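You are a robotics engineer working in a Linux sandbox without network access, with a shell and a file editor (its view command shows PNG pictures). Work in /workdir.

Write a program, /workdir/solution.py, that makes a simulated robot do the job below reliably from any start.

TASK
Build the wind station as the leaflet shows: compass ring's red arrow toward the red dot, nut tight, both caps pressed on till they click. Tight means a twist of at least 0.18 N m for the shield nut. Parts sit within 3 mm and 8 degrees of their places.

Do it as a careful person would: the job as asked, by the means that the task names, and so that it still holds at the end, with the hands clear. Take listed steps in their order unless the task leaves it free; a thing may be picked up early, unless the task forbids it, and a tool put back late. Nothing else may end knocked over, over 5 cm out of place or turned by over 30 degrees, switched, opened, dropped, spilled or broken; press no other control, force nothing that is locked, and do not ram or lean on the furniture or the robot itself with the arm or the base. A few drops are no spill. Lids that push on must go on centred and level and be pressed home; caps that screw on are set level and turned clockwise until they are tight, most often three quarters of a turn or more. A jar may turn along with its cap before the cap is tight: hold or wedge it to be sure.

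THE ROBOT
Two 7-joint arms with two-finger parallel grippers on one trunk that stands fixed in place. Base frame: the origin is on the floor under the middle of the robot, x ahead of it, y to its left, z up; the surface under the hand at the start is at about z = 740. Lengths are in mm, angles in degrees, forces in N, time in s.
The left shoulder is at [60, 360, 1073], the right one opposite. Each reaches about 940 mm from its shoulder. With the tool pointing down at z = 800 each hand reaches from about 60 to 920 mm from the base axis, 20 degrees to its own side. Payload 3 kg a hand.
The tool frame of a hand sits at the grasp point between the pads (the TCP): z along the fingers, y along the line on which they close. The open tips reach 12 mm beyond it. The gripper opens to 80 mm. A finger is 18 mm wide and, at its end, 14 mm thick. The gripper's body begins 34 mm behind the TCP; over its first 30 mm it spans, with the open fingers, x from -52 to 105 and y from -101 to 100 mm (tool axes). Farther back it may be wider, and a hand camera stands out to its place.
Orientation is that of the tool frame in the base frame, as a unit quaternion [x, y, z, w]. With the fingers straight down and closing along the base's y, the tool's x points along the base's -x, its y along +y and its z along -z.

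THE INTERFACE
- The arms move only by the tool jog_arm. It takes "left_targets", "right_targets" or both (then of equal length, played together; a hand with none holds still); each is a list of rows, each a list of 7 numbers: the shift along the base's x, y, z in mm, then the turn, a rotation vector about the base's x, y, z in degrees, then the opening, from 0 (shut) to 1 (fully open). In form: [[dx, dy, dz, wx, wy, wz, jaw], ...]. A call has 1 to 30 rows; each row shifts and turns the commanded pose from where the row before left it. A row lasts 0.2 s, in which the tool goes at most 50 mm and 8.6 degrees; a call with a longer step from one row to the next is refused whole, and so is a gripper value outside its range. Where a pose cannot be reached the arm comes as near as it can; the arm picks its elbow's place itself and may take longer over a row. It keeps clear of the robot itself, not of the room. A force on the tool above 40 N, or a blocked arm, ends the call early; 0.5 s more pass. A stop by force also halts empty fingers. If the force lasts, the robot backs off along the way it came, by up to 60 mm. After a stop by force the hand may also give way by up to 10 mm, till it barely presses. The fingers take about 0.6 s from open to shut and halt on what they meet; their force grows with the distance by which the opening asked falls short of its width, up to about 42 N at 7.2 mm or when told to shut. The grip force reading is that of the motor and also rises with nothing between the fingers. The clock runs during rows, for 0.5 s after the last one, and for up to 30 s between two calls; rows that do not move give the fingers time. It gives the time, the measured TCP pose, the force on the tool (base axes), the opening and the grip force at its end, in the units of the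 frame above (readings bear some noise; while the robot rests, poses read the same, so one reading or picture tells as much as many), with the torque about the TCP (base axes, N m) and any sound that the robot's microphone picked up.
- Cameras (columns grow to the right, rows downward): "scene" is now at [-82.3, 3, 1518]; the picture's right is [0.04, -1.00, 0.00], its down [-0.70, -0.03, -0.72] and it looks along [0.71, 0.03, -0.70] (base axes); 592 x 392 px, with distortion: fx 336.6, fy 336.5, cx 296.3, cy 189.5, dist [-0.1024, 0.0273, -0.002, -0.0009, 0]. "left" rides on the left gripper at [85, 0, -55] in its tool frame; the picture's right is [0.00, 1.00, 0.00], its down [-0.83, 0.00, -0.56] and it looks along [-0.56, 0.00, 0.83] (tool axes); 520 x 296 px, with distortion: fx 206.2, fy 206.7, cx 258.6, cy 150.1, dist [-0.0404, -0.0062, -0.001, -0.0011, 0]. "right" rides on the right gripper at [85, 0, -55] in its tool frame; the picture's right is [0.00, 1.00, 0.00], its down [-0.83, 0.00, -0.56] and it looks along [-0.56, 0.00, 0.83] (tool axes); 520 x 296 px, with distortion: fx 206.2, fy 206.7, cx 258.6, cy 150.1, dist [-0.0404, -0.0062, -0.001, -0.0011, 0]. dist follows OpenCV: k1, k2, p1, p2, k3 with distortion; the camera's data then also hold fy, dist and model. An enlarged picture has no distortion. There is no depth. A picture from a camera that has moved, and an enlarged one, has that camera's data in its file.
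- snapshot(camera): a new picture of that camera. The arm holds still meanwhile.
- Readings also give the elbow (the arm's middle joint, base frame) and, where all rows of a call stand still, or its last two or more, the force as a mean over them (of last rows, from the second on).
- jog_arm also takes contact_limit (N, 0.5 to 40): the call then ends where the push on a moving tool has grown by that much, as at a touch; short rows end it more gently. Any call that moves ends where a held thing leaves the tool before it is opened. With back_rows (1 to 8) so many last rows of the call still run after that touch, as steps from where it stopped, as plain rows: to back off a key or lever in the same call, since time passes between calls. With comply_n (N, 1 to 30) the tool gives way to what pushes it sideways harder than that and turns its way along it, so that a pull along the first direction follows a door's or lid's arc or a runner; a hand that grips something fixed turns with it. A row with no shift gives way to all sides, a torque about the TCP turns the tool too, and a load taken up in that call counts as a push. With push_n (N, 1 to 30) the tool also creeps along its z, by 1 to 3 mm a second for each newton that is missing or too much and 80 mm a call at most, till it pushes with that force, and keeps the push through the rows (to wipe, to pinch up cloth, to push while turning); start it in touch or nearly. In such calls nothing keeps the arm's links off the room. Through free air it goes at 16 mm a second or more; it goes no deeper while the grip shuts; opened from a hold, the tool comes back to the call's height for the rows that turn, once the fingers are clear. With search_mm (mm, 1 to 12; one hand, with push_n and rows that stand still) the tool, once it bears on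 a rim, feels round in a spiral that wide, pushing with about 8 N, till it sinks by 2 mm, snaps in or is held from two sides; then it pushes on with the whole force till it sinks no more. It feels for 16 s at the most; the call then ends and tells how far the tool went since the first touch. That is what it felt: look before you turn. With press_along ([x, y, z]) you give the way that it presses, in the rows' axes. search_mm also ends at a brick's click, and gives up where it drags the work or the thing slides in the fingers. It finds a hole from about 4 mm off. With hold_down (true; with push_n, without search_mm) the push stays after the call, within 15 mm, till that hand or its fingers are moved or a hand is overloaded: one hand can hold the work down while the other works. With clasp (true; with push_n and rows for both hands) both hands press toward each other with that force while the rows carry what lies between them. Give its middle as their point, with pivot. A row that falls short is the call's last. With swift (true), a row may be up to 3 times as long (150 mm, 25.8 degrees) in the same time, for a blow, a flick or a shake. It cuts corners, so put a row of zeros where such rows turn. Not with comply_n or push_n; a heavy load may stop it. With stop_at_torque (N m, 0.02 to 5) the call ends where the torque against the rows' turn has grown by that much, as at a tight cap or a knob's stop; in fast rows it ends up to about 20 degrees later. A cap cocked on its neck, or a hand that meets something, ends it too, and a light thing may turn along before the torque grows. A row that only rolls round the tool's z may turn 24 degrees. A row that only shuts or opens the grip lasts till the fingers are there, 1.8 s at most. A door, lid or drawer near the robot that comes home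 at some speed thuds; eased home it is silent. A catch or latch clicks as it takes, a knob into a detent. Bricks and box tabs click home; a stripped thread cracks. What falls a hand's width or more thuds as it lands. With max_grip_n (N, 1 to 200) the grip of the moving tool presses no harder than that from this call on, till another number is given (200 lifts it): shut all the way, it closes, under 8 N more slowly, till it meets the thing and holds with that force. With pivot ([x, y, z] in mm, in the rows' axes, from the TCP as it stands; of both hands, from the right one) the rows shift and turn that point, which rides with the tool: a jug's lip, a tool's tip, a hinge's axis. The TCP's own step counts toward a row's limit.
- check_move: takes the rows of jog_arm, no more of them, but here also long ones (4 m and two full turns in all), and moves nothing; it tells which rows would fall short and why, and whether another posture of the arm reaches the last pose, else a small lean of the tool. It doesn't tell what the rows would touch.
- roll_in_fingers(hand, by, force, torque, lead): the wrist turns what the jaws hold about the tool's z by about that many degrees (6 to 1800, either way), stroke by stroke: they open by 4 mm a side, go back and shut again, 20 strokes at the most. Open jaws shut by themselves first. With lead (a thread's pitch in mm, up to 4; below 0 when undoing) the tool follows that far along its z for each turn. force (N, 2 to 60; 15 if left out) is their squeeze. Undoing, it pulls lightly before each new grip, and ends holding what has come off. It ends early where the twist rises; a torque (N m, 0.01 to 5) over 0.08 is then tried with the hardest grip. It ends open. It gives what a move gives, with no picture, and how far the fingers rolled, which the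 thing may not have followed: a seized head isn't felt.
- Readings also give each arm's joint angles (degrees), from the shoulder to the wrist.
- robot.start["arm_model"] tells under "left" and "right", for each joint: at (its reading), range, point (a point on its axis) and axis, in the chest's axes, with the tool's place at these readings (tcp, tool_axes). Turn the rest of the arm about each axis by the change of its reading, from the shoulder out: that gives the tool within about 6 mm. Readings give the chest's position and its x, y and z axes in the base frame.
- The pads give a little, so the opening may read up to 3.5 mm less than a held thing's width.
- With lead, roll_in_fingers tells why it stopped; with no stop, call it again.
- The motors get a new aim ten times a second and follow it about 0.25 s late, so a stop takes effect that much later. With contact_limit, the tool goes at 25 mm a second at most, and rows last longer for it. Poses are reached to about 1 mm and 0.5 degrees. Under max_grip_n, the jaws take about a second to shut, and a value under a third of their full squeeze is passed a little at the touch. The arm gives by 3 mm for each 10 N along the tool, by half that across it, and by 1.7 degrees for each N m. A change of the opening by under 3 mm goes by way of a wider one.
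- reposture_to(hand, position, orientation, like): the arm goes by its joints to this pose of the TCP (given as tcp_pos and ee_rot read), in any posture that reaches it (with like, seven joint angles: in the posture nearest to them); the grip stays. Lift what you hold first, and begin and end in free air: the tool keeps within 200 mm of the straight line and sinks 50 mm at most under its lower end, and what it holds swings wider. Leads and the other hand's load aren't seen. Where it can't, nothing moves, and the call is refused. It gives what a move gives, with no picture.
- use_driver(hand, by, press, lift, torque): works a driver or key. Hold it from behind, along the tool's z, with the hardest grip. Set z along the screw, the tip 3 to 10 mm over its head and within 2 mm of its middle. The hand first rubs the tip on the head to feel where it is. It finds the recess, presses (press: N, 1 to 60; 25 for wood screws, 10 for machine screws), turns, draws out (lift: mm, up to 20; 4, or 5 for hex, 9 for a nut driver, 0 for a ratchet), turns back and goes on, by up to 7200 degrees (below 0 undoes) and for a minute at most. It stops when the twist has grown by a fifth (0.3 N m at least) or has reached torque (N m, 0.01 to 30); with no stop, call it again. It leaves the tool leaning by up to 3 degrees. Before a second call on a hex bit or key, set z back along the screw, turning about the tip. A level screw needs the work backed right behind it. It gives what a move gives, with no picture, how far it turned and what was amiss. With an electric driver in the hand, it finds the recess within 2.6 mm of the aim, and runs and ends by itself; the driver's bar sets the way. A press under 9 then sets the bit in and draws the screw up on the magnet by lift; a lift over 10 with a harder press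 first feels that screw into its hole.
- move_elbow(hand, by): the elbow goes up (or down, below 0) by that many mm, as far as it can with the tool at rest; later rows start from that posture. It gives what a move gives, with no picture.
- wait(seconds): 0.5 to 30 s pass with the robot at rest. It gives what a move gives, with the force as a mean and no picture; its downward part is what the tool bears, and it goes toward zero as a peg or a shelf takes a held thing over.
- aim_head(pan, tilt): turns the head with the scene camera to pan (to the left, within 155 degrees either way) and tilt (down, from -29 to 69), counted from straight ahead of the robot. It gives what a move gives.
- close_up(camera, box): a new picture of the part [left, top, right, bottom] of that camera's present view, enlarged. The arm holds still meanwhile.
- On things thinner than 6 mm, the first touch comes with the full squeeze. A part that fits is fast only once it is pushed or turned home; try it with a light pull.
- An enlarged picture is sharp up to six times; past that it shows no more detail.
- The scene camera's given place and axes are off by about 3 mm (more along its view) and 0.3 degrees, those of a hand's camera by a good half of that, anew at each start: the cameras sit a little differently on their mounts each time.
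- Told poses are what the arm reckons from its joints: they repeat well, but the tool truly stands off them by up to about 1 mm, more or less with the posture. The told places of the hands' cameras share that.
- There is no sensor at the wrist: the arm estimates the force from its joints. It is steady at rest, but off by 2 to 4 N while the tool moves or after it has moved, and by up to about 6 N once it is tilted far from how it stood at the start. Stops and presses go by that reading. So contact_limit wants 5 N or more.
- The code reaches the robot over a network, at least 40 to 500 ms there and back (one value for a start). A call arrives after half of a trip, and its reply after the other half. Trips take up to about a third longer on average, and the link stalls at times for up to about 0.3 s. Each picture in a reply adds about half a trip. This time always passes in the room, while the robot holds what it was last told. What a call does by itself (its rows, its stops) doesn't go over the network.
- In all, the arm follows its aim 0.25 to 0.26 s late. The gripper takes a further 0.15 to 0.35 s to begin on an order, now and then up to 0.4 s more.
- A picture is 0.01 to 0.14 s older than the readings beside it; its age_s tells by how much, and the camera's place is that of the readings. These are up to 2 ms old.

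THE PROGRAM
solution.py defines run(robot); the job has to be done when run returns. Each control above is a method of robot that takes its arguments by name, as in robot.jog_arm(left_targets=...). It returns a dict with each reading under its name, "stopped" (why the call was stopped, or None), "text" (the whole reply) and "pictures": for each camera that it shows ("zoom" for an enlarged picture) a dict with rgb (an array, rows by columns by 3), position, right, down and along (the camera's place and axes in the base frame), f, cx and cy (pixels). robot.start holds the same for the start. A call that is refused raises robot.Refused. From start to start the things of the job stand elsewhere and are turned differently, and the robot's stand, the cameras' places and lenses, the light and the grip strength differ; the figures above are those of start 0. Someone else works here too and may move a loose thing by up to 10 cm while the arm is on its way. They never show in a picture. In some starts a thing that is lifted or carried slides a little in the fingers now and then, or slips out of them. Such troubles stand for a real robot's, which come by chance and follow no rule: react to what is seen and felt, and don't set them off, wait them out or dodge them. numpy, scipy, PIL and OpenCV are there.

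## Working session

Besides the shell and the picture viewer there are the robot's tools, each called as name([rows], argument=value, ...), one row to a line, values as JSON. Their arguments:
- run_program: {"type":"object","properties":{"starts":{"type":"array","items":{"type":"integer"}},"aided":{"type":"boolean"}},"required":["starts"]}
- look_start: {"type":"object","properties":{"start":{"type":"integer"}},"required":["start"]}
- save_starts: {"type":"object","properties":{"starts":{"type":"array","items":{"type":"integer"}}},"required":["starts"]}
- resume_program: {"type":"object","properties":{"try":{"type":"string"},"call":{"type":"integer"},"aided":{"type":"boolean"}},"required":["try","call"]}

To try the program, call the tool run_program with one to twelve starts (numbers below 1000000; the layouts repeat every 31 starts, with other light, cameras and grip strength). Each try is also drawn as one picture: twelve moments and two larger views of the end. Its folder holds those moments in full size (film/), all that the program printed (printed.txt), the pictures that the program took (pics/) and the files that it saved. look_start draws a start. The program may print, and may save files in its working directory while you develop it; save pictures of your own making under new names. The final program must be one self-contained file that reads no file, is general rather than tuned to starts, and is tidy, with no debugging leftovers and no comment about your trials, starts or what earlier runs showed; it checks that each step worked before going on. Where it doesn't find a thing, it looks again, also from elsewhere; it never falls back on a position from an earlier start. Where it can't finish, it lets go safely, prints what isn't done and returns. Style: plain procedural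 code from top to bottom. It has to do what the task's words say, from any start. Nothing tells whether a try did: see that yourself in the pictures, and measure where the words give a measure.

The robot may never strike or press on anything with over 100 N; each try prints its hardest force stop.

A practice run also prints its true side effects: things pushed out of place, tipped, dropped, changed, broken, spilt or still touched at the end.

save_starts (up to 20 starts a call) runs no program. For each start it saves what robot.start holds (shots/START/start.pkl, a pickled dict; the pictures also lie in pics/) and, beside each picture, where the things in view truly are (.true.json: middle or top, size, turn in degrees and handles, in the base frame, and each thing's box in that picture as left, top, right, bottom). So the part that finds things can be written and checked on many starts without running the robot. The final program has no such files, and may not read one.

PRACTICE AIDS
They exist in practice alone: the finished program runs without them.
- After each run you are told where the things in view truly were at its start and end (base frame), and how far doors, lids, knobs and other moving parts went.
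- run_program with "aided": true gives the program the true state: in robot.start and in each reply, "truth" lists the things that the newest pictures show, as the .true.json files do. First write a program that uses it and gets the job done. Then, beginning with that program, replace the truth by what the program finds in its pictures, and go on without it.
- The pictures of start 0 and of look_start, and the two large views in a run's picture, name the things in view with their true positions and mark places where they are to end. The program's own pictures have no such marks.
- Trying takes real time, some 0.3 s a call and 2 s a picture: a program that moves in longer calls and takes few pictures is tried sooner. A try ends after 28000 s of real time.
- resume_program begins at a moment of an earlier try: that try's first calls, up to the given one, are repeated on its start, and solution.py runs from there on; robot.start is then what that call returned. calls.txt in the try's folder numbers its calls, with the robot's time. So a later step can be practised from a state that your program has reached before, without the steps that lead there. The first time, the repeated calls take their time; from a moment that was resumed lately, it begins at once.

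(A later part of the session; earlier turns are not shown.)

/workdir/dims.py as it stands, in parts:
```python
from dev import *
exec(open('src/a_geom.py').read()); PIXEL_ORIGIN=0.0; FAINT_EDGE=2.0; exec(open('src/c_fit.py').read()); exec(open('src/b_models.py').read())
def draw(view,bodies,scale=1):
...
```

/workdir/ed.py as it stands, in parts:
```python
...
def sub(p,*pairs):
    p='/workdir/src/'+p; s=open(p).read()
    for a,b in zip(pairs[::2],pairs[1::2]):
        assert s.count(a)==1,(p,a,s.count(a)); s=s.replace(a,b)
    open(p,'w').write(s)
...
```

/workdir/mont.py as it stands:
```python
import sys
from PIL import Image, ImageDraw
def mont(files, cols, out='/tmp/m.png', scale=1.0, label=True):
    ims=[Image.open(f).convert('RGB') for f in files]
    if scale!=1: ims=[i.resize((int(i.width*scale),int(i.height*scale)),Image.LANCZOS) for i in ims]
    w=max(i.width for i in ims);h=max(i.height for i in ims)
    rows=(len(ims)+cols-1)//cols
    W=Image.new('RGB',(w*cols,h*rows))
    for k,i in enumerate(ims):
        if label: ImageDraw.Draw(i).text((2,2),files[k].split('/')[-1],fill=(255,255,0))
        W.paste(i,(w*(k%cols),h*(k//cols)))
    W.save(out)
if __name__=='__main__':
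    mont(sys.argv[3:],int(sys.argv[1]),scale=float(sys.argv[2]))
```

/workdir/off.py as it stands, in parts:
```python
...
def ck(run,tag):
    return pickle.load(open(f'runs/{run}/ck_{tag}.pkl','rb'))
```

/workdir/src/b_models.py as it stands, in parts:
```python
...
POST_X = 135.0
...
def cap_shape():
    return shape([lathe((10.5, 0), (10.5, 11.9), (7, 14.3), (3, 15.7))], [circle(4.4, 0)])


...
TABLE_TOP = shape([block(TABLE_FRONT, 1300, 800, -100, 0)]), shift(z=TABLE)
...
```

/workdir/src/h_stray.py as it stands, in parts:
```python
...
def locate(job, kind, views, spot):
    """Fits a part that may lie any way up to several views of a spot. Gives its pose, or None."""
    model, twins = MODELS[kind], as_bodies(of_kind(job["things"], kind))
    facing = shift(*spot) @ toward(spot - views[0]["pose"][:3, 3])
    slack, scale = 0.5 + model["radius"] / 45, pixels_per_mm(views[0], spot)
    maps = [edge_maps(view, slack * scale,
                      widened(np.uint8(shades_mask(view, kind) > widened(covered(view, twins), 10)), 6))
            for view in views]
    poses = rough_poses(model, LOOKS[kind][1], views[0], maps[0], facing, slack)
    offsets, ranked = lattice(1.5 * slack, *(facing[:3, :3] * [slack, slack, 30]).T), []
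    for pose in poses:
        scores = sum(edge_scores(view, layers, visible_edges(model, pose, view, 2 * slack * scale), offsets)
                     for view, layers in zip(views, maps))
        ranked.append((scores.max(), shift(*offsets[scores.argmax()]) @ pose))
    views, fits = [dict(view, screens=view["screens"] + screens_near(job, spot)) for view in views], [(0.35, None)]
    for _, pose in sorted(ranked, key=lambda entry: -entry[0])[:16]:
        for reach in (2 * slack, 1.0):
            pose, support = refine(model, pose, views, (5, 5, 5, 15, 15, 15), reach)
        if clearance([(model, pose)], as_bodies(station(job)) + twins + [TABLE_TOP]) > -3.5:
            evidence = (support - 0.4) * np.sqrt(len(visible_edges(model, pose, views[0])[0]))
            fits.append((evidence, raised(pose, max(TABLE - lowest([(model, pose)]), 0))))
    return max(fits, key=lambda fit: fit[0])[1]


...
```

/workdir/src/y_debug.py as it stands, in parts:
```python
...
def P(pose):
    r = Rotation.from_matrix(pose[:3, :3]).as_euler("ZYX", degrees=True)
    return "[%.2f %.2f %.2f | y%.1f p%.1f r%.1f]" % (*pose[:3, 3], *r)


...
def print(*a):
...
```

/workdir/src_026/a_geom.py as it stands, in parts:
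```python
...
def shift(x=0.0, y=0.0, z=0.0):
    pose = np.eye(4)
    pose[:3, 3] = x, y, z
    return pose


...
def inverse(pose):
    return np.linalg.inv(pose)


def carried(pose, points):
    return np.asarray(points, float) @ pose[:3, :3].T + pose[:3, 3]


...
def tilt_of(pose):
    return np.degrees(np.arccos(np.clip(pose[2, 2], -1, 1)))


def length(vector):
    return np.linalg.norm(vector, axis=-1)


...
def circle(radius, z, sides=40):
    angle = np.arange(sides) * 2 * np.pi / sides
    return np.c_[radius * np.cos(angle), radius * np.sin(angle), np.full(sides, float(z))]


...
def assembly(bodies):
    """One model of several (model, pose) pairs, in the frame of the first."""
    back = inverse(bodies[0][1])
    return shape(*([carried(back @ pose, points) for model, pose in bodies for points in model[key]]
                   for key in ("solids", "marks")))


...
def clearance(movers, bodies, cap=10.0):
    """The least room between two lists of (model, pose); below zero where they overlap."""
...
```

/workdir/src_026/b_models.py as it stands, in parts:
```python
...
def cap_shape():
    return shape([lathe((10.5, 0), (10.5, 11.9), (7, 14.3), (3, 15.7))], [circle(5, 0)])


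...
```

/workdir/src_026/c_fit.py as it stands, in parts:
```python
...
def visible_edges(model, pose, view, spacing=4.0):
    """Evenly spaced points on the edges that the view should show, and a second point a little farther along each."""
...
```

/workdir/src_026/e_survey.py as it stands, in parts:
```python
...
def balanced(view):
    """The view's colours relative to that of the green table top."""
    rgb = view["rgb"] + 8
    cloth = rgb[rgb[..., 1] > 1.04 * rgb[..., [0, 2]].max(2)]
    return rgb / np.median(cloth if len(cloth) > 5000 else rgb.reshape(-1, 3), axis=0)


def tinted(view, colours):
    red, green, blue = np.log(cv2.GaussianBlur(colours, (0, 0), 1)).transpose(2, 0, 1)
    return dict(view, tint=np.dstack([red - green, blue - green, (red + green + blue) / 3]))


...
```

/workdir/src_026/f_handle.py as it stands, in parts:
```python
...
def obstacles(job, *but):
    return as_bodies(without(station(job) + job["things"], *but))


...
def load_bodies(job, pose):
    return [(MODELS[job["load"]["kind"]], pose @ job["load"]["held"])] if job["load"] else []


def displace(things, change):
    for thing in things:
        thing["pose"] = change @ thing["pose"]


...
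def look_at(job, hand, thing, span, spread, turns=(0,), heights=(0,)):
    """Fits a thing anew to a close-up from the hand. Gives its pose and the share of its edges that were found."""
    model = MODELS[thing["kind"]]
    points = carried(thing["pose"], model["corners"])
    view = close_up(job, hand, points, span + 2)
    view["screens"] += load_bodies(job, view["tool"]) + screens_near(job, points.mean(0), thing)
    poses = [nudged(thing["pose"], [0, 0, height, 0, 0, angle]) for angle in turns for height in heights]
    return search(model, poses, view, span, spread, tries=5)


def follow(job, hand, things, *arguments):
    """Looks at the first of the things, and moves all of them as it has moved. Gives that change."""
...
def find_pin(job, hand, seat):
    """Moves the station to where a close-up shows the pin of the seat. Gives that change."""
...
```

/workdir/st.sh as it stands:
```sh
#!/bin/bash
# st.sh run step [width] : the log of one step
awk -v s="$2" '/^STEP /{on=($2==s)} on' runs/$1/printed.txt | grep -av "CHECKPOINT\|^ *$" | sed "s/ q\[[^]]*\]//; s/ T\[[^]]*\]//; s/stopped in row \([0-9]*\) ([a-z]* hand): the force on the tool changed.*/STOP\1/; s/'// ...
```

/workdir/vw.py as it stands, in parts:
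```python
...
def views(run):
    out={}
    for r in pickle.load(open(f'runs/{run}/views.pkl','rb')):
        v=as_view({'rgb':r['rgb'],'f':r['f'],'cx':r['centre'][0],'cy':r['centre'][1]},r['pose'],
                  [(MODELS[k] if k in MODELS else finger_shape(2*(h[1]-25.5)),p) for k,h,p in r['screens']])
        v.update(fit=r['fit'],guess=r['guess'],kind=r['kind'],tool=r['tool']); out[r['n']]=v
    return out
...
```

```bash
cd /workdir && cat src/y_debug.py; cat e0.py e4.py; ./st.sh 033_start159 16 200 | head -90
```

```text
# ---------------------------------------------------------------- development only
import pickle, time, base64, zlib
from PIL import Image
DBG = {"n": 0, "depth": 0, "quiet": False, "job": None, "views": [], "calls": 0}


def P(pose):
    r = Rotation.from_matrix(pose[:3, :3]).as_euler("ZYX", degrees=True)
    return "[%.2f %.2f %.2f | y%.1f p%.1f r%.1f]" % (*pose[:3, 3], *r)


def name_of(model):
    return next((k for k, m in MODELS.items() if m is model), "other")


def overlay(model, pose, view, support, guess):
    im = np.ascontiguousarray(view["rgb"].clip(0, 255).astype(np.uint8))
    DBG["n"] += 1
    DBG["views"].append({"n": DBG["n"], "rgb": im.copy(), "pose": view["pose"], "f": view["f"], "centre": view["centre"],
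                         "fit": pose, "guess": guess, "kind": name_of(model), "tool": view.get("tool"),
                         "screens": [(name_of(m), m["high"], p) for m, p in view["screens"]]})
    for u, v in outline(view, visible_edges(model, pose, view))[1].round().astype(int):
        im[v, u] = (255, 0, 255); im[v, u + 1] = (255, 255, 0)
    cv2.putText(im, "%d %s %.2f" % (DBG["n"], name_of(model), support), (3, im.shape[0] - 6), 0, 0.5, (255, 255, 0), 1, cv2.LINE_AA)
    Image.fromarray(im).save("f%03d.jpg" % DBG["n"], quality=88)
    print("   FIT %d %s %.2f %s d=%s" % (DBG["n"], name_of(model), support, P(pose), step_between(guess, pose).round(1).tolist()), DBG.get("creep"))


def watched(inner, first):
    def outer(model, poses, view, *a, **k):
        DBG["depth"] += 1
        try:
            fit = inner(model, poses, view, *a, **k)
        finally:
            DBG["depth"] -= 1
        for v in view if isinstance(view, list) else [view]:
            if DBG["depth"] == 0 and "tint" not in v:
                overlay(model, fit[0], v, fit[1], first(poses))
        return fit
    return outer


search = watched(search, lambda poses: poses[len(poses) // 2])
refine = watched(refine, lambda pose: pose)
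plain_call, plain_stock = call, take_stock


def call(job, control, **arguments):
    DBG["job"] = job
    before = dict(job["now"])
    reply = plain_call(job, control, **arguments)
    if control == "close_up":
        h = arguments["camera"]
        if h != "scene":
            DBG["creep"] = (np.array(job["now"][h + "_tcp_pos"]) - before[h + "_tcp_pos"]).round(1).tolist() if h + "_tcp_pos" in reply else "none"
        if reply.get("truth"):
            DBG.setdefault("truth", []).append((job["now"]["clock"], DBG["n"] + 1, reply["truth"]))
        return reply
    hands = [h for h in SIDE if h + "_targets" in arguments or arguments.get("hand") == h] or [DBG.get("hand", "right")]
    DBG["hand"] = h = hands[0]
    n = job["now"]
    extra = {k: v for k, v in arguments.items() if "targets" not in k}
    print(" %6.1f %s %s %s F%s T%s w%.1f g%.0f q%s %s %s" % (n["clock"], h[0], control[:3], n[h + "_tcp_pos"], n[h + "_force"], n[h + "_wrist_torque"],
          n[h + "_width"], n[h + "_grip_force"], np.round(n[h + "_joint angles"]).astype(int).tolist(), extra or "", (reply["stopped"] or "")[:75]))
    for line in reply["text"].split("\n"):
        if line and not line.startswith(("left_", "right_", "chest", "head", "clock", "truth", "left joints", "right joints", "stopped in")):
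            print("        >>", line[:260])
    return reply


def take_stock(view, *a, **k):
    things = plain_stock(view, *a, **k)
    im = np.ascontiguousarray(view["rgb"].clip(0, 255).astype(np.uint8))
    for t in things:
        for u, v in outline(view, visible_edges(MODELS[t["kind"]], t["pose"], view))[1].round().astype(int):
            im[v, u] = (255, 0, 255); im[v, u + 1] = (255, 255, 0)
    DBG["n"] += 1
    Image.fromarray(im).save("s%03d.jpg" % DBG["n"], quality=88)
    print("   STOCK", DBG["n"], len(things), [(t["kind"], t["pose"][:2, 3].round().tolist(), round(float(t.get("score", 0)), 2)) for t in things])
    return things


def checkpoint(job, tag):
    state = {k: v for k, v in job.items() if k not in ("robot", "now")}
    pickle.dump(state, open("ck_%s.pkl" % tag, "wb"))
    if tag == "end":
        pickle.dump(DBG["views"], open("views.pkl", "wb"))
        pickle.dump(DBG.get("truth"), open("truth.pkl", "wb"))
    print("CHECKPOINT", tag, "clock", job["now"]["clock"])


def restored(robot, blob):
    job = pickle.loads(zlib.decompress(base64.b64decode(blob)))
    job.update(robot=robot, now=dict(robot.start))
    call(job, "wait", seconds=0.5)
    return job


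plain_pick, plain_lower, plain_slide, plain_attempt, plain_run, plain_recover = grasp, lower, plan_slide, attempt, run, let_go
plain_sits, plain_locate, plain_lift, plain_spots = sits_on, locate, choose_lift, odd_spots
plain_print = print


def print(*a):
    if a and str(a[0]).startswith("Trouble with"):
        DBG.setdefault("troubles", []).append((DBG.get("step"), a[0].split(": ", 1)[1][:90]))
        plain_print(*a)
        mark(DBG["job"], "t%d" % len(DBG["troubles"]))
        return
    if a and str(a[0]).startswith("Not done"):
        DBG.setdefault("troubles", []).append(a[0][:60])
    plain_print(*a)


def sits_on(kind, pose, seat):
    r = plain_sits(kind, pose, seat)
    print("SITS", kind, r, step_between(seat, pose).round(1).tolist())
    return r


def locate(job, kind, views, spot):
    DBG["depth"] += 1
    try:
        pose = plain_locate(job, kind, views, spot)
    finally:
        DBG["depth"] -= 1
    print("LOCATE", kind, spot.round().tolist(), None if pose is None else (P(pose), round(tilt_of(pose))))
    for v in views:
        overlay(MODELS[kind], shift(z=-500) if pose is None else pose, v, 0, shift(*spot))
    return pose


def choose_lift(job, part, *a):
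    r = plain_lift(job, part, *a)
    if not r:
        return print("LIFT none")
    hand, way, pose = r
    print("LIFT", part["kind"], hand, "w %.1f" % way["width"], way["suits"], "lean %.0f" % (180 - tilt_of(pose)), P(pose))
    return hand, way, pose


def odd_spots(job, view, kind):
    spots = plain_spots(job, view, kind)
    print("SPOTS", kind, [s[:2].round().tolist() for s in spots])
    return spots


def grasp(job, hand, part, goal, width, gap):
    print("PLAN", hand, part["kind"], P(goal), "w", width, "grip", P(inverse(part["pose"]) @ goal))
    return plain_pick(job, hand, part, goal, width, gap)


def lower(job, seat, entry):
    print("GOAL", P(seat @ inverse(job["load"]["held"])))
    try:
        return plain_lower(job, seat, entry)
    finally:
        print("PART", step_between(seat, tool_pose(job, job["load"]["hand"]) @ job["load"]["held"]).round(1).tolist())


def plan_slide(job, hand, rack, *a):
    r = plain_slide(job, hand, rack, *a)
    print("DRAG", P(rack["pose"]), P(r[2]), P(r[3]), round(180 - tilt_of(r[0])), round(r[1]))
    return r


plain_hand_over, plain_lay, plain_shove = hand_over, lay_down, plan_drag


def plan_drag(job, part):
    r = plain_shove(job, part)
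    print("SHOVE", r and (r[0], round(r[1]), P(r[2]), r[3].round()))
    return r


def hand_over(job, *a):
    mark(job, "h%d" % DBG["n"])
    print("HANDOVER", job["load"]["kind"], job["load"]["hand"], P(job["load"]["held"]))
    return plain_hand_over(job, *a)


def lay_down(job, side):
    r = plain_lay(job, side)
    print("LAID", r.round())
    return r


def mark(job, tag):
    call(job, "wait", seconds=0.5)
    checkpoint(job, tag)


def attempt(job, name, action, *arguments):
    DBG["step"] = DBG.get("step", 0) + 1
    mark(job, "%02d" % DBG["step"])
    print("STEP", DBG["step"], action.__name__, [a for a in arguments if not isinstance(a, dict)])
    return plain_attempt(job, name, action, *arguments)


def guarded(inner, robot):
    try:
        inner(robot)
    except Exception as error:
        import traceback
        print(traceback.format_exc())
        DBG.setdefault("troubles", []).append(("CRASH", repr(error)[:200]))
    mark(DBG["job"], "end")
    print("\n" * 2300, "TROUBLES", DBG.get("troubles"), "step", DBG.get("step"))


def run(robot):
    guarded(plain_run, robot)

# development only: lets go of a part on the way, to practise the recovery
real_line_up, real_move = line_up, move
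INJ = {"left": {}, "rng": None}
def line_up(job, seat, top, hub):
    global move
    if INJ["left"].get(DBG["step"], 0) > 0:
        INJ["left"][DBG["step"]] -= 1
        rng = INJ["rng"]
        def dropping(job, hand, *goals, gap=None):
            global move
            move = real_move
            poses = way_through(job, hand, goals, 40)
            k = max(int(len(poses) * 0.75 * rng.random() ** 2), INJ.get("least", 0))
            poses = poses[:k + 1]
            if not hub and rng.random() < INJ.get("tumble", 0):
                p = at_level(poses[-1], TABLE + 150)
                poses += [p] + way_to(job, hand, p, leaning(p[:3, 3], outward(job, hand, p[:3, 3]), 0) @ turn(y=rng.uniform(-5, 5)), 40)
                poses += [poses[-1] @ turn(y=-a) for a in range(8, 50, 8)]
            w = min(job["load"]["width"] + 16, 80)
            play(job, hand, poses + poses[-1:] * 3, [0] * len(poses) + [w] * 3)
            set_gap(job, hand, w)
            set_gap(job, hand, 0)
            raise Mishap("INJ")
        move = dropping
    return real_line_up(job, seat, top, hub)
def resumed(robot, first, last=99, recover=False):
    global TRIES
    TRIES = INJ.get("tries", 3)
    job = restored(robot, BLOB)
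    DBG["step"] = first - 1
    if recover:
        let_go(job)
        survey(job)
    for step in (STEPS + TIDYING)[first - 1:last]:
        attempt(job, *step)
    let_go(job)
def run(robot):
    INJ.update(left={}, rng=np.random.default_rng(3), least=7, tries=4)
    guarded(lambda r: resumed(r, 5, 6, True), robot)
STEP 16 mount [left,cap,2]
776.0 r [479.8,-500.4,979.9] F[-2.2,0.0,-1.0] w79.6 g0  
780.3 l [619.1,-63.1,816.5] F[-1.8,-0.8,-1.4] w79.6 g0  
FIT 106 cap 0.90 [621.41 -63.76 749.92 | y0.0 p0.0 r0.0] d=[4.5,-2.4,-0.1,0.0,0.0,0.0] none
PLAN left cap [623.59 -65.02 766.49 | y-30.0 p-18.0 r180.0] w 21 grip [2.17 -1.26 16.57 | y-30.0 p-18.0 r180.0]
784.5 l [623.6,-65.4,766.5] F[-2.7,-0.7,-1.2] w35.4 g0 {cl9} 
785.7 l [623.6,-65.3,766.5] F[-3.1,-0.8,-0.7] w19.8 g43  
787.3 l [623.1,-65.2,792.2] F[-2.1,-0.7,-1.4] w19.8 g43  
789.9 l [787.6,110.9,879.5] F[-1.4,1.0,-1.2] w0.0 g29  
FIT 107 other 0.46 [831.31 -37.81 739.04 | y-90.3 p0.0 r0.0] d=[0.8,-2.1,0.0,0.0,0.0,0.0] none
FIT 108 other 0.37 [829.04 -38.72 739.04 | y-90.3 p0.0 r0.0] d=[-2.3,-0.9,0.0,0.0,0.0,0.0] none
792.0 l [787.5,110.4,879.4] F[-1.9,0.3,-1.1] w0.0 g30  stopped in row 1 (left hand): the held thing left the tool; the commanded p
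Trouble with the rotors cap: a move of the left hand was stopped in row 1 (left hand): the held thing left the tool; the commanded pose is now the measured one
793.1 l wai [787.5,110.4,879.6] F[-2.5,-0.7,-0.6] w0.0 g30 {seconds: 0.5} 
795.1 l [787.2,110.8,930.0] F[-2.3,-0.2,-0.7] w14.1 g0 {max_grip_n: 200} 
798.8 l [479.8,500.0,980.0] F[-0.2,1.2,0.8] w14.1 g0  
804.7 r [753.6,-168.3,904.4] F[-1.6,-1.0,-0.8] w79.6 g0  
807.2 r [753.8,-35.1,904.5] F[-0.2,-2.9,-0.6] w79.6 g0  
FIT 109 beam 0.54 [831.49 -35.46 739.04 | y-90.5 p0.0 r0.0] d=[1.9,-1.3,0.0,0.0,0.0,-0.3] none
FIT 110 beam 0.42 [830.96 -35.29 740.26 | y-90.4 p0.0 r0.0] d=[-0.5,0.2,1.2,0.0,0.0,0.2] none
FIT 111 beam 0.42 [830.96 -35.29 740.26 | y-90.4 p0.0 r0.0] d=[-0.5,0.2,1.2,0.0,0.0,0.2] none
812.2 r [479.5,-501.0,980.6] F[0.1,-0.7,-1.1] w79.6 g0  
816.8 l [758.1,99.6,909.8] F[-0.5,-0.1,-1.9] w79.6 g0  
FIT 112 rotor hub 0.79 [829.15 97.80 813.26 | y46.3 p0.0 r0.0] d=[-0.3,-0.0,0.0,0.0,0.0,-0.0] none
822.8 l [479.9,500.2,980.2] F[-1.7,-0.3,-0.3] w79.6 g0  
826.2 r [758.6,-170.0,910.0] F[-0.8,-0.7,-0.2] w79.6 g0  
FIT 113 vane hub 0.81 [829.76 -170.23 813.26 | y14.8 p0.0 r0.0] d=[-0.2,-0.0,0.0,0.0,0.0,-0.1] none
831.7 r [479.4,-500.6,980.1] F[-0.8,1.3,0.2] w79.6 g0  
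833.3 r rep [480.2,-500.0,980.0] F[-1.8,0.6,0.2] w79.6 g0 {hand: right,position: [480.0,-500.0,980.0],like: [0,10,0,125,0,50,-120],orientation: [0.8191520442889919,-0.573576436351046,-3.51214273421827
837.1 l [741.3,99.0,909.8] F[-0.2,-0.7,-1.3] w79.6 g0  
838.8 l [771.2,179.5,909.7] F[-1.4,0.2,-1.7] w79.6 g0  
STOCK 114 2 [(tray,[620.0,-38.0],0.0),(scoop rack,[784.0,257.0],0.0)]
STOCK 115 1 [(vane rack,[883.0,-361.0],0.0)]
STOCK 116 6 [(cap,[712.0,102.0],0.0),(scoop,[860.0,245.0],0.0),(tail,[914.0,-356.0],0.0),(scoop,[711.0,271.0],0.0),(scoop,[785.0,258.0],0.0),(pointer,[854.0,-367.0],0.0)]
SPOTS cap [[716.0,102.0],[802.0,-174.0],[1028.0,-168.0]]
851.6 l [613.7,142.5,910.2] F[-1.8,1.1,-1.0] w79.6 g0  
853.7 l [728.2,215.7,910.5] F[-0.9,-0.1,-1.9] w79.6 g0  
856.0 l [647.7,10.5,910.7] F[-2.7,-0.4,-1.0] w79.6 g0  
LOCATE cap [716.0,102.0,754.0] ([720.76 101.24 744.14 | y143.6 p0.7 r-1.2],1)
FIT 117 cap 0.00 [720.76 101.24 744.14 | y143.6 p0.7 r-1.2] d=[4.8,-0.8,-9.9,-1.4,-1.2,143.6] none
FIT 118 cap 0.00 [720.76 101.24 744.14 | y143.6 p0.7 r-1.2] d=[4.8,-0.8,-9.9,-1.4,-1.2,143.6] none
FIT 119 cap 0.00 [720.76 101.24 744.14 | y143.6 p0.7 r-1.2] d=[4.8,-0.8,-9.9,-1.4,-1.2,143.6] none
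863.5 l [722.2,102.8,810.8] F[-1.0,0.5,-1.5] w79.6 g0  
FIT 120 cap 0.87 [719.83 100.72 743.97 | y143.6 p0.7 r-1.2] d=[-0.9,-0.5,-0.2,0.0,0.0,0.0] none
PLAN left cap [721.79 102.29 760.54 | y38.6 p-18.0 r180.0] w 21 grip [-0.86 -2.77 16.50 | y-105.1 p-16.6 r-179.6]
867.7 l [721.6,102.8,760.4] F[-1.3,-0.3,-1.3] w34.5 g0 {cl9} 
868.9 l [721.6,102.8,760.4] F[-1.1,-0.4,-0.9] w20.0 g43  
870.5 l [721.6,102.0,786.4] F[-0.3,0.1,-1.5] w20.0 g43  
873.1 l [789.0,112.6,880.6] F[-1.4,-0.5,-0.4] w20.0 g43  
FIT 121 other 0.67 [830.48 -35.35 740.26 | y-90.4 p0.0 r0.0] d=[-0.5,-0.1,0.0,0.0,0.0,0.0] none
FIT 122 other 0.40 [829.45 -37.25 740.26 | y-90.4 p0.0 r0.0] d=[-1.0,-1.9,0.0,0.0,0.0,0.0] none
876.1 l [832.9,97.3,878.2] F[-2.2,0.4,-2.6] w20.0 g43  
FIT 123 cap 0.89 [-7.78 -0.02 15.05 | y-104.4 p4.0 r-164.3] d=[-0.1,-0.4,0.3,-0.0,0.6,-0.0] none
FIT 124 cap 0.90 [-7.95 0.01 15.19 | y-104.3 p4.1 r-164.4] d=[-0.3,-0.4,0.4,0.1,0.7,0.0] none
GOAL [833.53 96.83 857.88 | y-15.3 p-16.2 r-179.9]
878.0 l [833.1,96.8,867.8] F[-0.5,-0.4,-0.6] w20.0 g43 {cl9} 
879.7 l [833.7,96.5,867.7] F[-0.3,-0.8,0.1] w20.0 g43 {cl8} STOP5
896.7 l [832.7,93.9,867.5] F[0.1,1.0,4.4] w20.0 g43 {push_n: 6,press_along: [0,0,-1],search_mm: 3.5} 
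>> the left tool went since the first touch: [-1.2,-2.5,-0.1]
898.3 l [831.8,94.2,867.7] F[-2.3,-0.9,0.0] w20.0 g43 {cl8} STOP5
915.3 l [830.0,91.5,867.4] F[0.8,-1.5,5.3] w20.0 g43 {push_n: 6,press_along: [0,0,-1],search_mm: 3.5} 
>> the left tool went since the first touch: [-2.0,-2.5,-0.1]
PART [-3.5,-5.3,9.5,0.0,-0.0,-1.2]
916.5 l [829.4,92.6,873.7] F[-1.5,-1.0,-1.4] w20.0 g43  
917.7 l [786.8,109.8,881.5] F[-1.8,-0.9,0.2] w20.0 g43  
FIT 125 other 0.69 [830.67 -35.38 740.26 | y-90.4 p0.0 r0.0] d=[1.2,1.9,0.0,0.0,0.0,0.0] none
FIT 126 other 0.47 [828.67 -37.43 740.26 | y-90.4 p0.0 r0.0] d=[-2.0,-2.0,0.0,0.0,0.0,0.0] none
920.4 l [832.4,96.6,878.1] F[-0.8,0.6,-1.6] w20.0 g44  
FIT 127 cap 0.89 [-7.83 0.07 15.12 | y-104.4 p4.0 r-164.4] d=[-0.0,0.1,0.1,-0.0,0.1,-0.0] none
FIT 128 cap 0.87 [-7.97 0.07 15.21 | y-104.4 p3.8 r-164.3] d=[-0.2,0.1,0.2,-0.2,0.0,-0.1] none
GOAL [832.82 96.72 857.96 | y-15.3 p-16.1 r-179.9]
922.4 l [832.3,96.3,868.2] F[-2.4,0.3,-1.4] w20.0 g43 {cl9} 
923.4 l [833.6,97.4,867.5] F[-0.6,0.3,-0.9] w20.0 g43  
924.4 l [832.1,96.4,867.7] F[-0.2,-0.3,-0.6] w20.0 g43  
925.4 l [833.2,97.3,867.7] F[-1.7,0.6,-0.4] w20.0 g43  
927.3 l [833.6,97.3,867.6] F[-1.2,1.1,-0.1] w20.0 g43 {cl8} STOP6
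944.5 l [831.4,94.7,867.5] F[0.7,0.5,3.8] w20.0 g44 {push_n: 6,press_along: [0,0,-1],search_mm: 3.5} 
>> the left tool went since the first touch: [-1.9,-2.3,0.0]
946.1 l [831.0,94.7,867.7] F[-1.5,-0.6,0.8] w20.0 g43 {cl8} STOP5
963.2 l [828.6,93.1,867.5] F[-0.8,0.3,3.0] w20.0 g43 {push_n: 6,press_along: [0,0,-1],search_mm: 3.5} 
>> the left tool went since the first touch: [-1.9,-1.8,0.0]
964.8 l [828.4,93.4,867.7] F[-2.1,-0.2,0.0] w20.0 g43 {cl8} STOP5
966.3 l [828.3,93.4,867.7] F[-1.6,-1.4,1.0] w20.0 g43 {cl8} STOP5
PART [-4.6,-3.2,9.8,0.3,0.3,0.2]
967.5 l [828.1,93.6,877.3] F[-2.0,0.0,-0.7] w20.0 g43  
968.9 l [785.6,109.9,880.4] F[-1.2,0.7,-2.1] w20.0 g42  
FIT 129 other 0.69 [830.48 -35.35 740.26 | y-90.4 p0.0 r0.0] d=[1.8,2.1,0.0,0.0,0.0,0.0] none
FIT 130 other 0.42 [828.26 -37.22 740.26 | y-90.4 p0.0 r0.0] d=[-2.2,-1.9,0.0,0.0,0.0,0.0] none
971.5 l [832.0,97.8,877.3] F[-1.8,-0.3,0.1] w20.0 g43  
FIT 131 cap 0.87 [-7.93 0.06 15.21 | y-104.4 p4.0 r-164.3] d=[-0.1,-0.0,0.1,-0.0,-0.1,-0.0] none
```

```bash
cd /workdir && python3 mont.py 2 1.5 runs/033_start159/f121.jpg runs/033_start159/f122.jpg runs/033_start159/f117.jpg runs/033_start159/f120.jpg && ./st.sh 033_start159 16 160 | grep -E "FIT .* (other|beam|rotor)|LOCATE|Trouble|click|snap" | tail -30; tail -30 runs/033_start159/printed.txt | grep -v '^$' | cut -c1-300; ls runs/033_start159 | grep -v -E '^f[0-9]|^s[0-9]' | tr '\n' ' '
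```

```text
FIT 107 other 0.46 [831.31 -37.81 739.04 | y-90.3 p0.0 r0.0] d=[0.8,-2.1,0.0,0.0,0.0,0.0] none
FIT 108 other 0.37 [829.04 -38.72 739.04 | y-90.3 p0.0 r0.0] d=[-2.3,-0.9,0.0,0.0,0.0,0.0] none
Trouble with the rotors cap: a move of the left hand was stopped in row 1 (left hand): the held thing left the tool; the commanded pose is now the measured one
FIT 109 beam 0.54 [831.49 -35.46 739.04 | y-90.5 p0.0 r0.0] d=[1.9,-1.3,0.0,0.0,0.0,-0.3] none
FIT 110 beam 0.42 [830.96 -35.29 740.26 | y-90.4 p0.0 r0.0] d=[-0.5,0.2,1.2,0.0,0.0,0.2] none
FIT 111 beam 0.42 [830.96 -35.29 740.26 | y-90.4 p0.0 r0.0] d=[-0.5,0.2,1.2,0.0,0.0,0.2] none
FIT 112 rotor hub 0.79 [829.15 97.80 813.26 | y46.3 p0.0 r0.0] d=[-0.3,-0.0,0.0,0.0,0.0,-0.0] none
LOCATE cap [716.0,102.0,754.0] ([720.76 101.24 744.14 | y143.6 p0.7 r-1.2],1)
FIT 121 other 0.67 [830.48 -35.35 740.26 | y-90.4 p0.0 r0.0] d=[-0.5,-0.1,0.0,0.0,0.0,0.0] none
FIT 122 other 0.40 [829.45 -37.25 740.26 | y-90.4 p0.0 r0.0] d=[-1.0,-1.9,0.0,0.0,0.0,0.0] none
FIT 125 other 0.69 [830.67 -35.38 740.26 | y-90.4 p0.0 r0.0] d=[1.2,1.9,0.0,0.0,0.0,0.0] none
FIT 126 other 0.47 [828.67 -37.43 740.26 | y-90.4 p0.0 r0.0] d=[-2.0,-2.0,0.0,0.0,0.0,0.0] none
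FIT 129 other 0.69 [830.48 -35.35 740.26 | y-90.4 p0.0 r0.0] d=[1.8,2.1,0.0,0.0,0.0,0.0] none
FIT 130 other 0.42 [828.26 -37.22 740.26 | y-90.4 p0.0 r0.0] d=[-2.2,-1.9,0.0,0.0,0.0,0.0] none
Trouble with the rotors cap: the cap does not go down to its seat
FIT 133 rotor hub 0.80 [828.98 97.69 813.26 | y166.2 p0.0 r0.0] d=[-0.2,-0.2,0.0,0.0,0.0,0.0] none
LOCATE cap [654.0,162.0,754.0] ([660.64 160.63 743.45 | y-41.3 p-1.7 r1.0],2)
FIT 142 other 0.73 [828.15 -37.16 740.26 | y-90.4 p0.0 r0.0] d=[-0.1,0.1,0.0,0.0,0.0,0.0] none
FIT 143 other 0.75 [827.73 -37.18 740.26 | y-90.4 p0.0 r0.0] d=[-0.4,-0.0,0.0,0.0,0.0,0.0] none
FIT 146 other 0.72 [828.17 -37.21 740.26 | y-90.4 p0.0 r0.0] d=[0.4,-0.0,0.0,0.0,0.0,0.0] none
FIT 147 other 0.76 [827.76 -37.21 740.26 | y-90.4 p0.0 r0.0] d=[-0.4,0.0,0.0,0.0,0.0,0.0] none
FIT 150 other 0.74 [828.14 -37.37 740.26 | y-90.4 p0.0 r0.0] d=[0.4,-0.2,0.0,0.0,0.0,0.0] none
FIT 151 other 0.74 [827.75 -37.39 740.26 | y-90.4 p0.0 r0.0] d=[-0.4,-0.0,0.0,0.0,0.0,0.0] none
Trouble with the rotors cap: the cap does not go down to its seat
FIT 154 rotor hub 0.80 [829.13 97.93 813.26 | y166.3 p0.0 r0.0] d=[-0.3,-0.2,0.0,0.0,0.0,0.1] none
LOCATE cap [656.0,162.0,754.0] ([660.87 160.04 755.81 | y37.6 p-0.7 r177.7],178)
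LOCATE cap [660.0,160.0,748.0] ([662.08 158.49 740.68 | y31.0 p-1.5 r-3.4],4)
FIT 170 other 0.77 [827.61 -37.83 740.26 | y-90.4 p0.0 r0.0] d=[-0.1,-0.4,0.0,0.0,0.0,0.0] none
FIT 171 other 0.72 [827.78 -37.39 740.26 | y-90.4 p0.0 r0.0] d=[0.2,0.4,0.0,0.0,0.0,0.0] none
>> heard: snap
 TROUBLES [(5, 'the shield plate is not where it was'), (6, 'a move of the right hand was stopped in row 7 (right hand): the held thing left the tool; '), (16, 'a move of the left hand was stopped in row 1 (left hand): the held thing left the tool; th'), (16, 'the cap does not go down to its seat'),
calls.txt ck_01.pkl ck_02.pkl ck_03.pkl ck_04.pkl ck_05.pkl ck_06.pkl ck_07.pkl ck_08.pkl ck_09.pkl ck_10.pkl ck_11.pkl ck_12.pkl ck_13.pkl ck_14.pkl ck_15.pkl ck_16.pkl ck_17.pkl ck_18.pkl ck_19.pkl ck_20.pkl ck_21.pkl ck_22.pkl ck_23.pkl ck_24.pkl ck_25.pkl ck_26.pkl ck_end.pkl ck_h163.pkl ck_t1.pkl ck_t2.pkl ck_t3.pkl ck_t4.pkl ck_t5.pkl film film.png pics printed.txt solution.py truth.pkl views.pkl 
```

View /tmp/m.png

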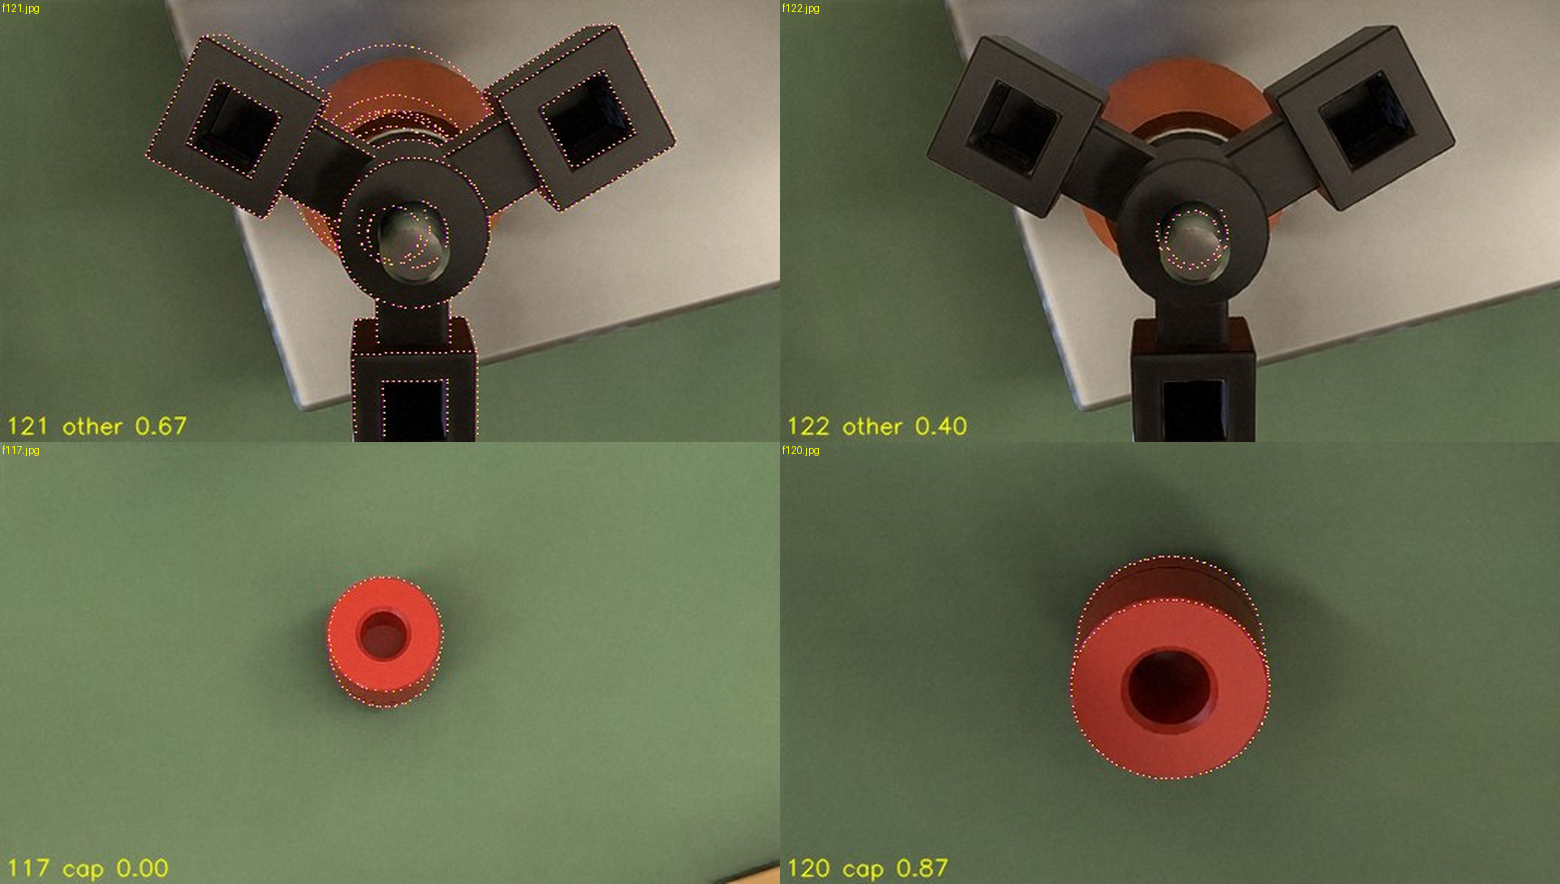

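```bash
cd /workdir && cp -r src src_033 && cat > /tmp/p.py <<'EOF'
import sys; sys.path.insert(0,'/workdir')
from ed import *
sub('b_models.py','[circle(4.4, 0)]','[circle(5, 0)]')
sub('f_handle.py','''    view["screens"] += load_bodies(job, view["tool"])
    post = assembly(''','''    view["screens"] += load_bodies(job, view["tool"])
    for part in job["mounted"]:
        to_axis = (beam @ shift(x) - part["pose"])[:2, 3]
        if length(to_axis) < 9:
            displace([part], shift(*to_axis))
    post = assembly(''')
sub('h_stray.py','''            evidence = (support - 0.4) * np.sqrt(len(visible_edges(model, pose, views[0])[0]))
''','''            floats = clearance([(model, pose)], obstacles(job) + [TABLE_TOP]) > 2.5
            evidence = (support - 0.4) * np.sqrt(len(visible_edges(model, pose, views[0])[0])) / (1 + floats)
''')
EOF
python3 /tmp/p.py
cat > d50.py <<'EOF'
from off import *
run='033_start159'
V=views(run)
job=ck(run,'t3')
for a,spot in ((117,[716,102,754]),(138,[654,162,754]),(159,[656,162,754])):
    if V[a]['kind']!='cap': print('?',a,V[a]['kind']); continue
    vs=[tinted(V[k],balanced(V[k])) for k in range(a,a+3)]
    vs=[dict(v,screens=v['screens'][:1]) for v in vs]
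    j=dict(job,things=[t for t in job['things'] if t['kind']!='cap'])
    t=time.time(); p=locate(j,'cap',vs,np.array(spot,float)); print(a,P(p),round(tilt_of(p)),time.time()-t)
for tag,n in (('16',107),):
    job=ck(run,tag); job['load']=None
    def close_up(job,hand,*a): return dict(V[n],screens=V[n]['screens'][:1])
    b=job['beam']['pose']; print(P(b),[(m['kind'],carried(inverse(b),m['pose'][:3,3]).round(1).tolist()) for m in job['mounted']])
    ps=search
    def search(*a,**k):
        r=ps(*a,**k); print('  ',P(r[0]),round(r[1],2)); return r
    find_pin(job,'left',b@shift(-POST_X,0,98))
EOF
python3 d50.py
```

```text
117 [720.56 101.13 756.03 | y-159.4 p1.3 r-179.7] 179 2.3167927265167236
138 [660.30 160.69 755.77 | y95.3 p0.1 r178.5] 178 2.509101390838623
159 [660.88 160.04 755.80 | y-176.9 p1.7 r-178.9] 178 2.29351806640625
[830.54 -35.73 739.04 | y-90.3 p0.0 r0.0] [('shield plate', [-0.0, 0.0, 25.0]), ('shield plate', [-0.0, 0.0, 43.0]), ('shield plate', [-0.0, 0.0, 61.0]), ('shield roof', [-0.0, 0.0, 79.0]), ('shield nut', [-0.0, -0.0, 102.1]), ('compass ring', [135.0, 0.0, 38.0]), ('bearing', [135.0, 0.0, 66.0]), ('bearing', [-135.0, 0.0, 66.0]), ('rotor hub', [-135.4, -3.6, 73.0]), ('vane hub', [134.7, -0.6, 73.0]), ('cap', [135.0, 0.0, 98.0])]Traceback (most recent call last):
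  File "/workdir/d50.py", line 18, in <module>
    find_pin(job,'left',b@shift(-POST_X,0,98))
    ~~~~~~~~^^^^^^^^^^^^^^^^^^^^^^^^^^^^^^^^^^
  File "<string>", line 235, in find_pin
  File "<string>", line 171, in close_up
  File "<string>", line 40, in tool_pose
KeyError: 'now'
```

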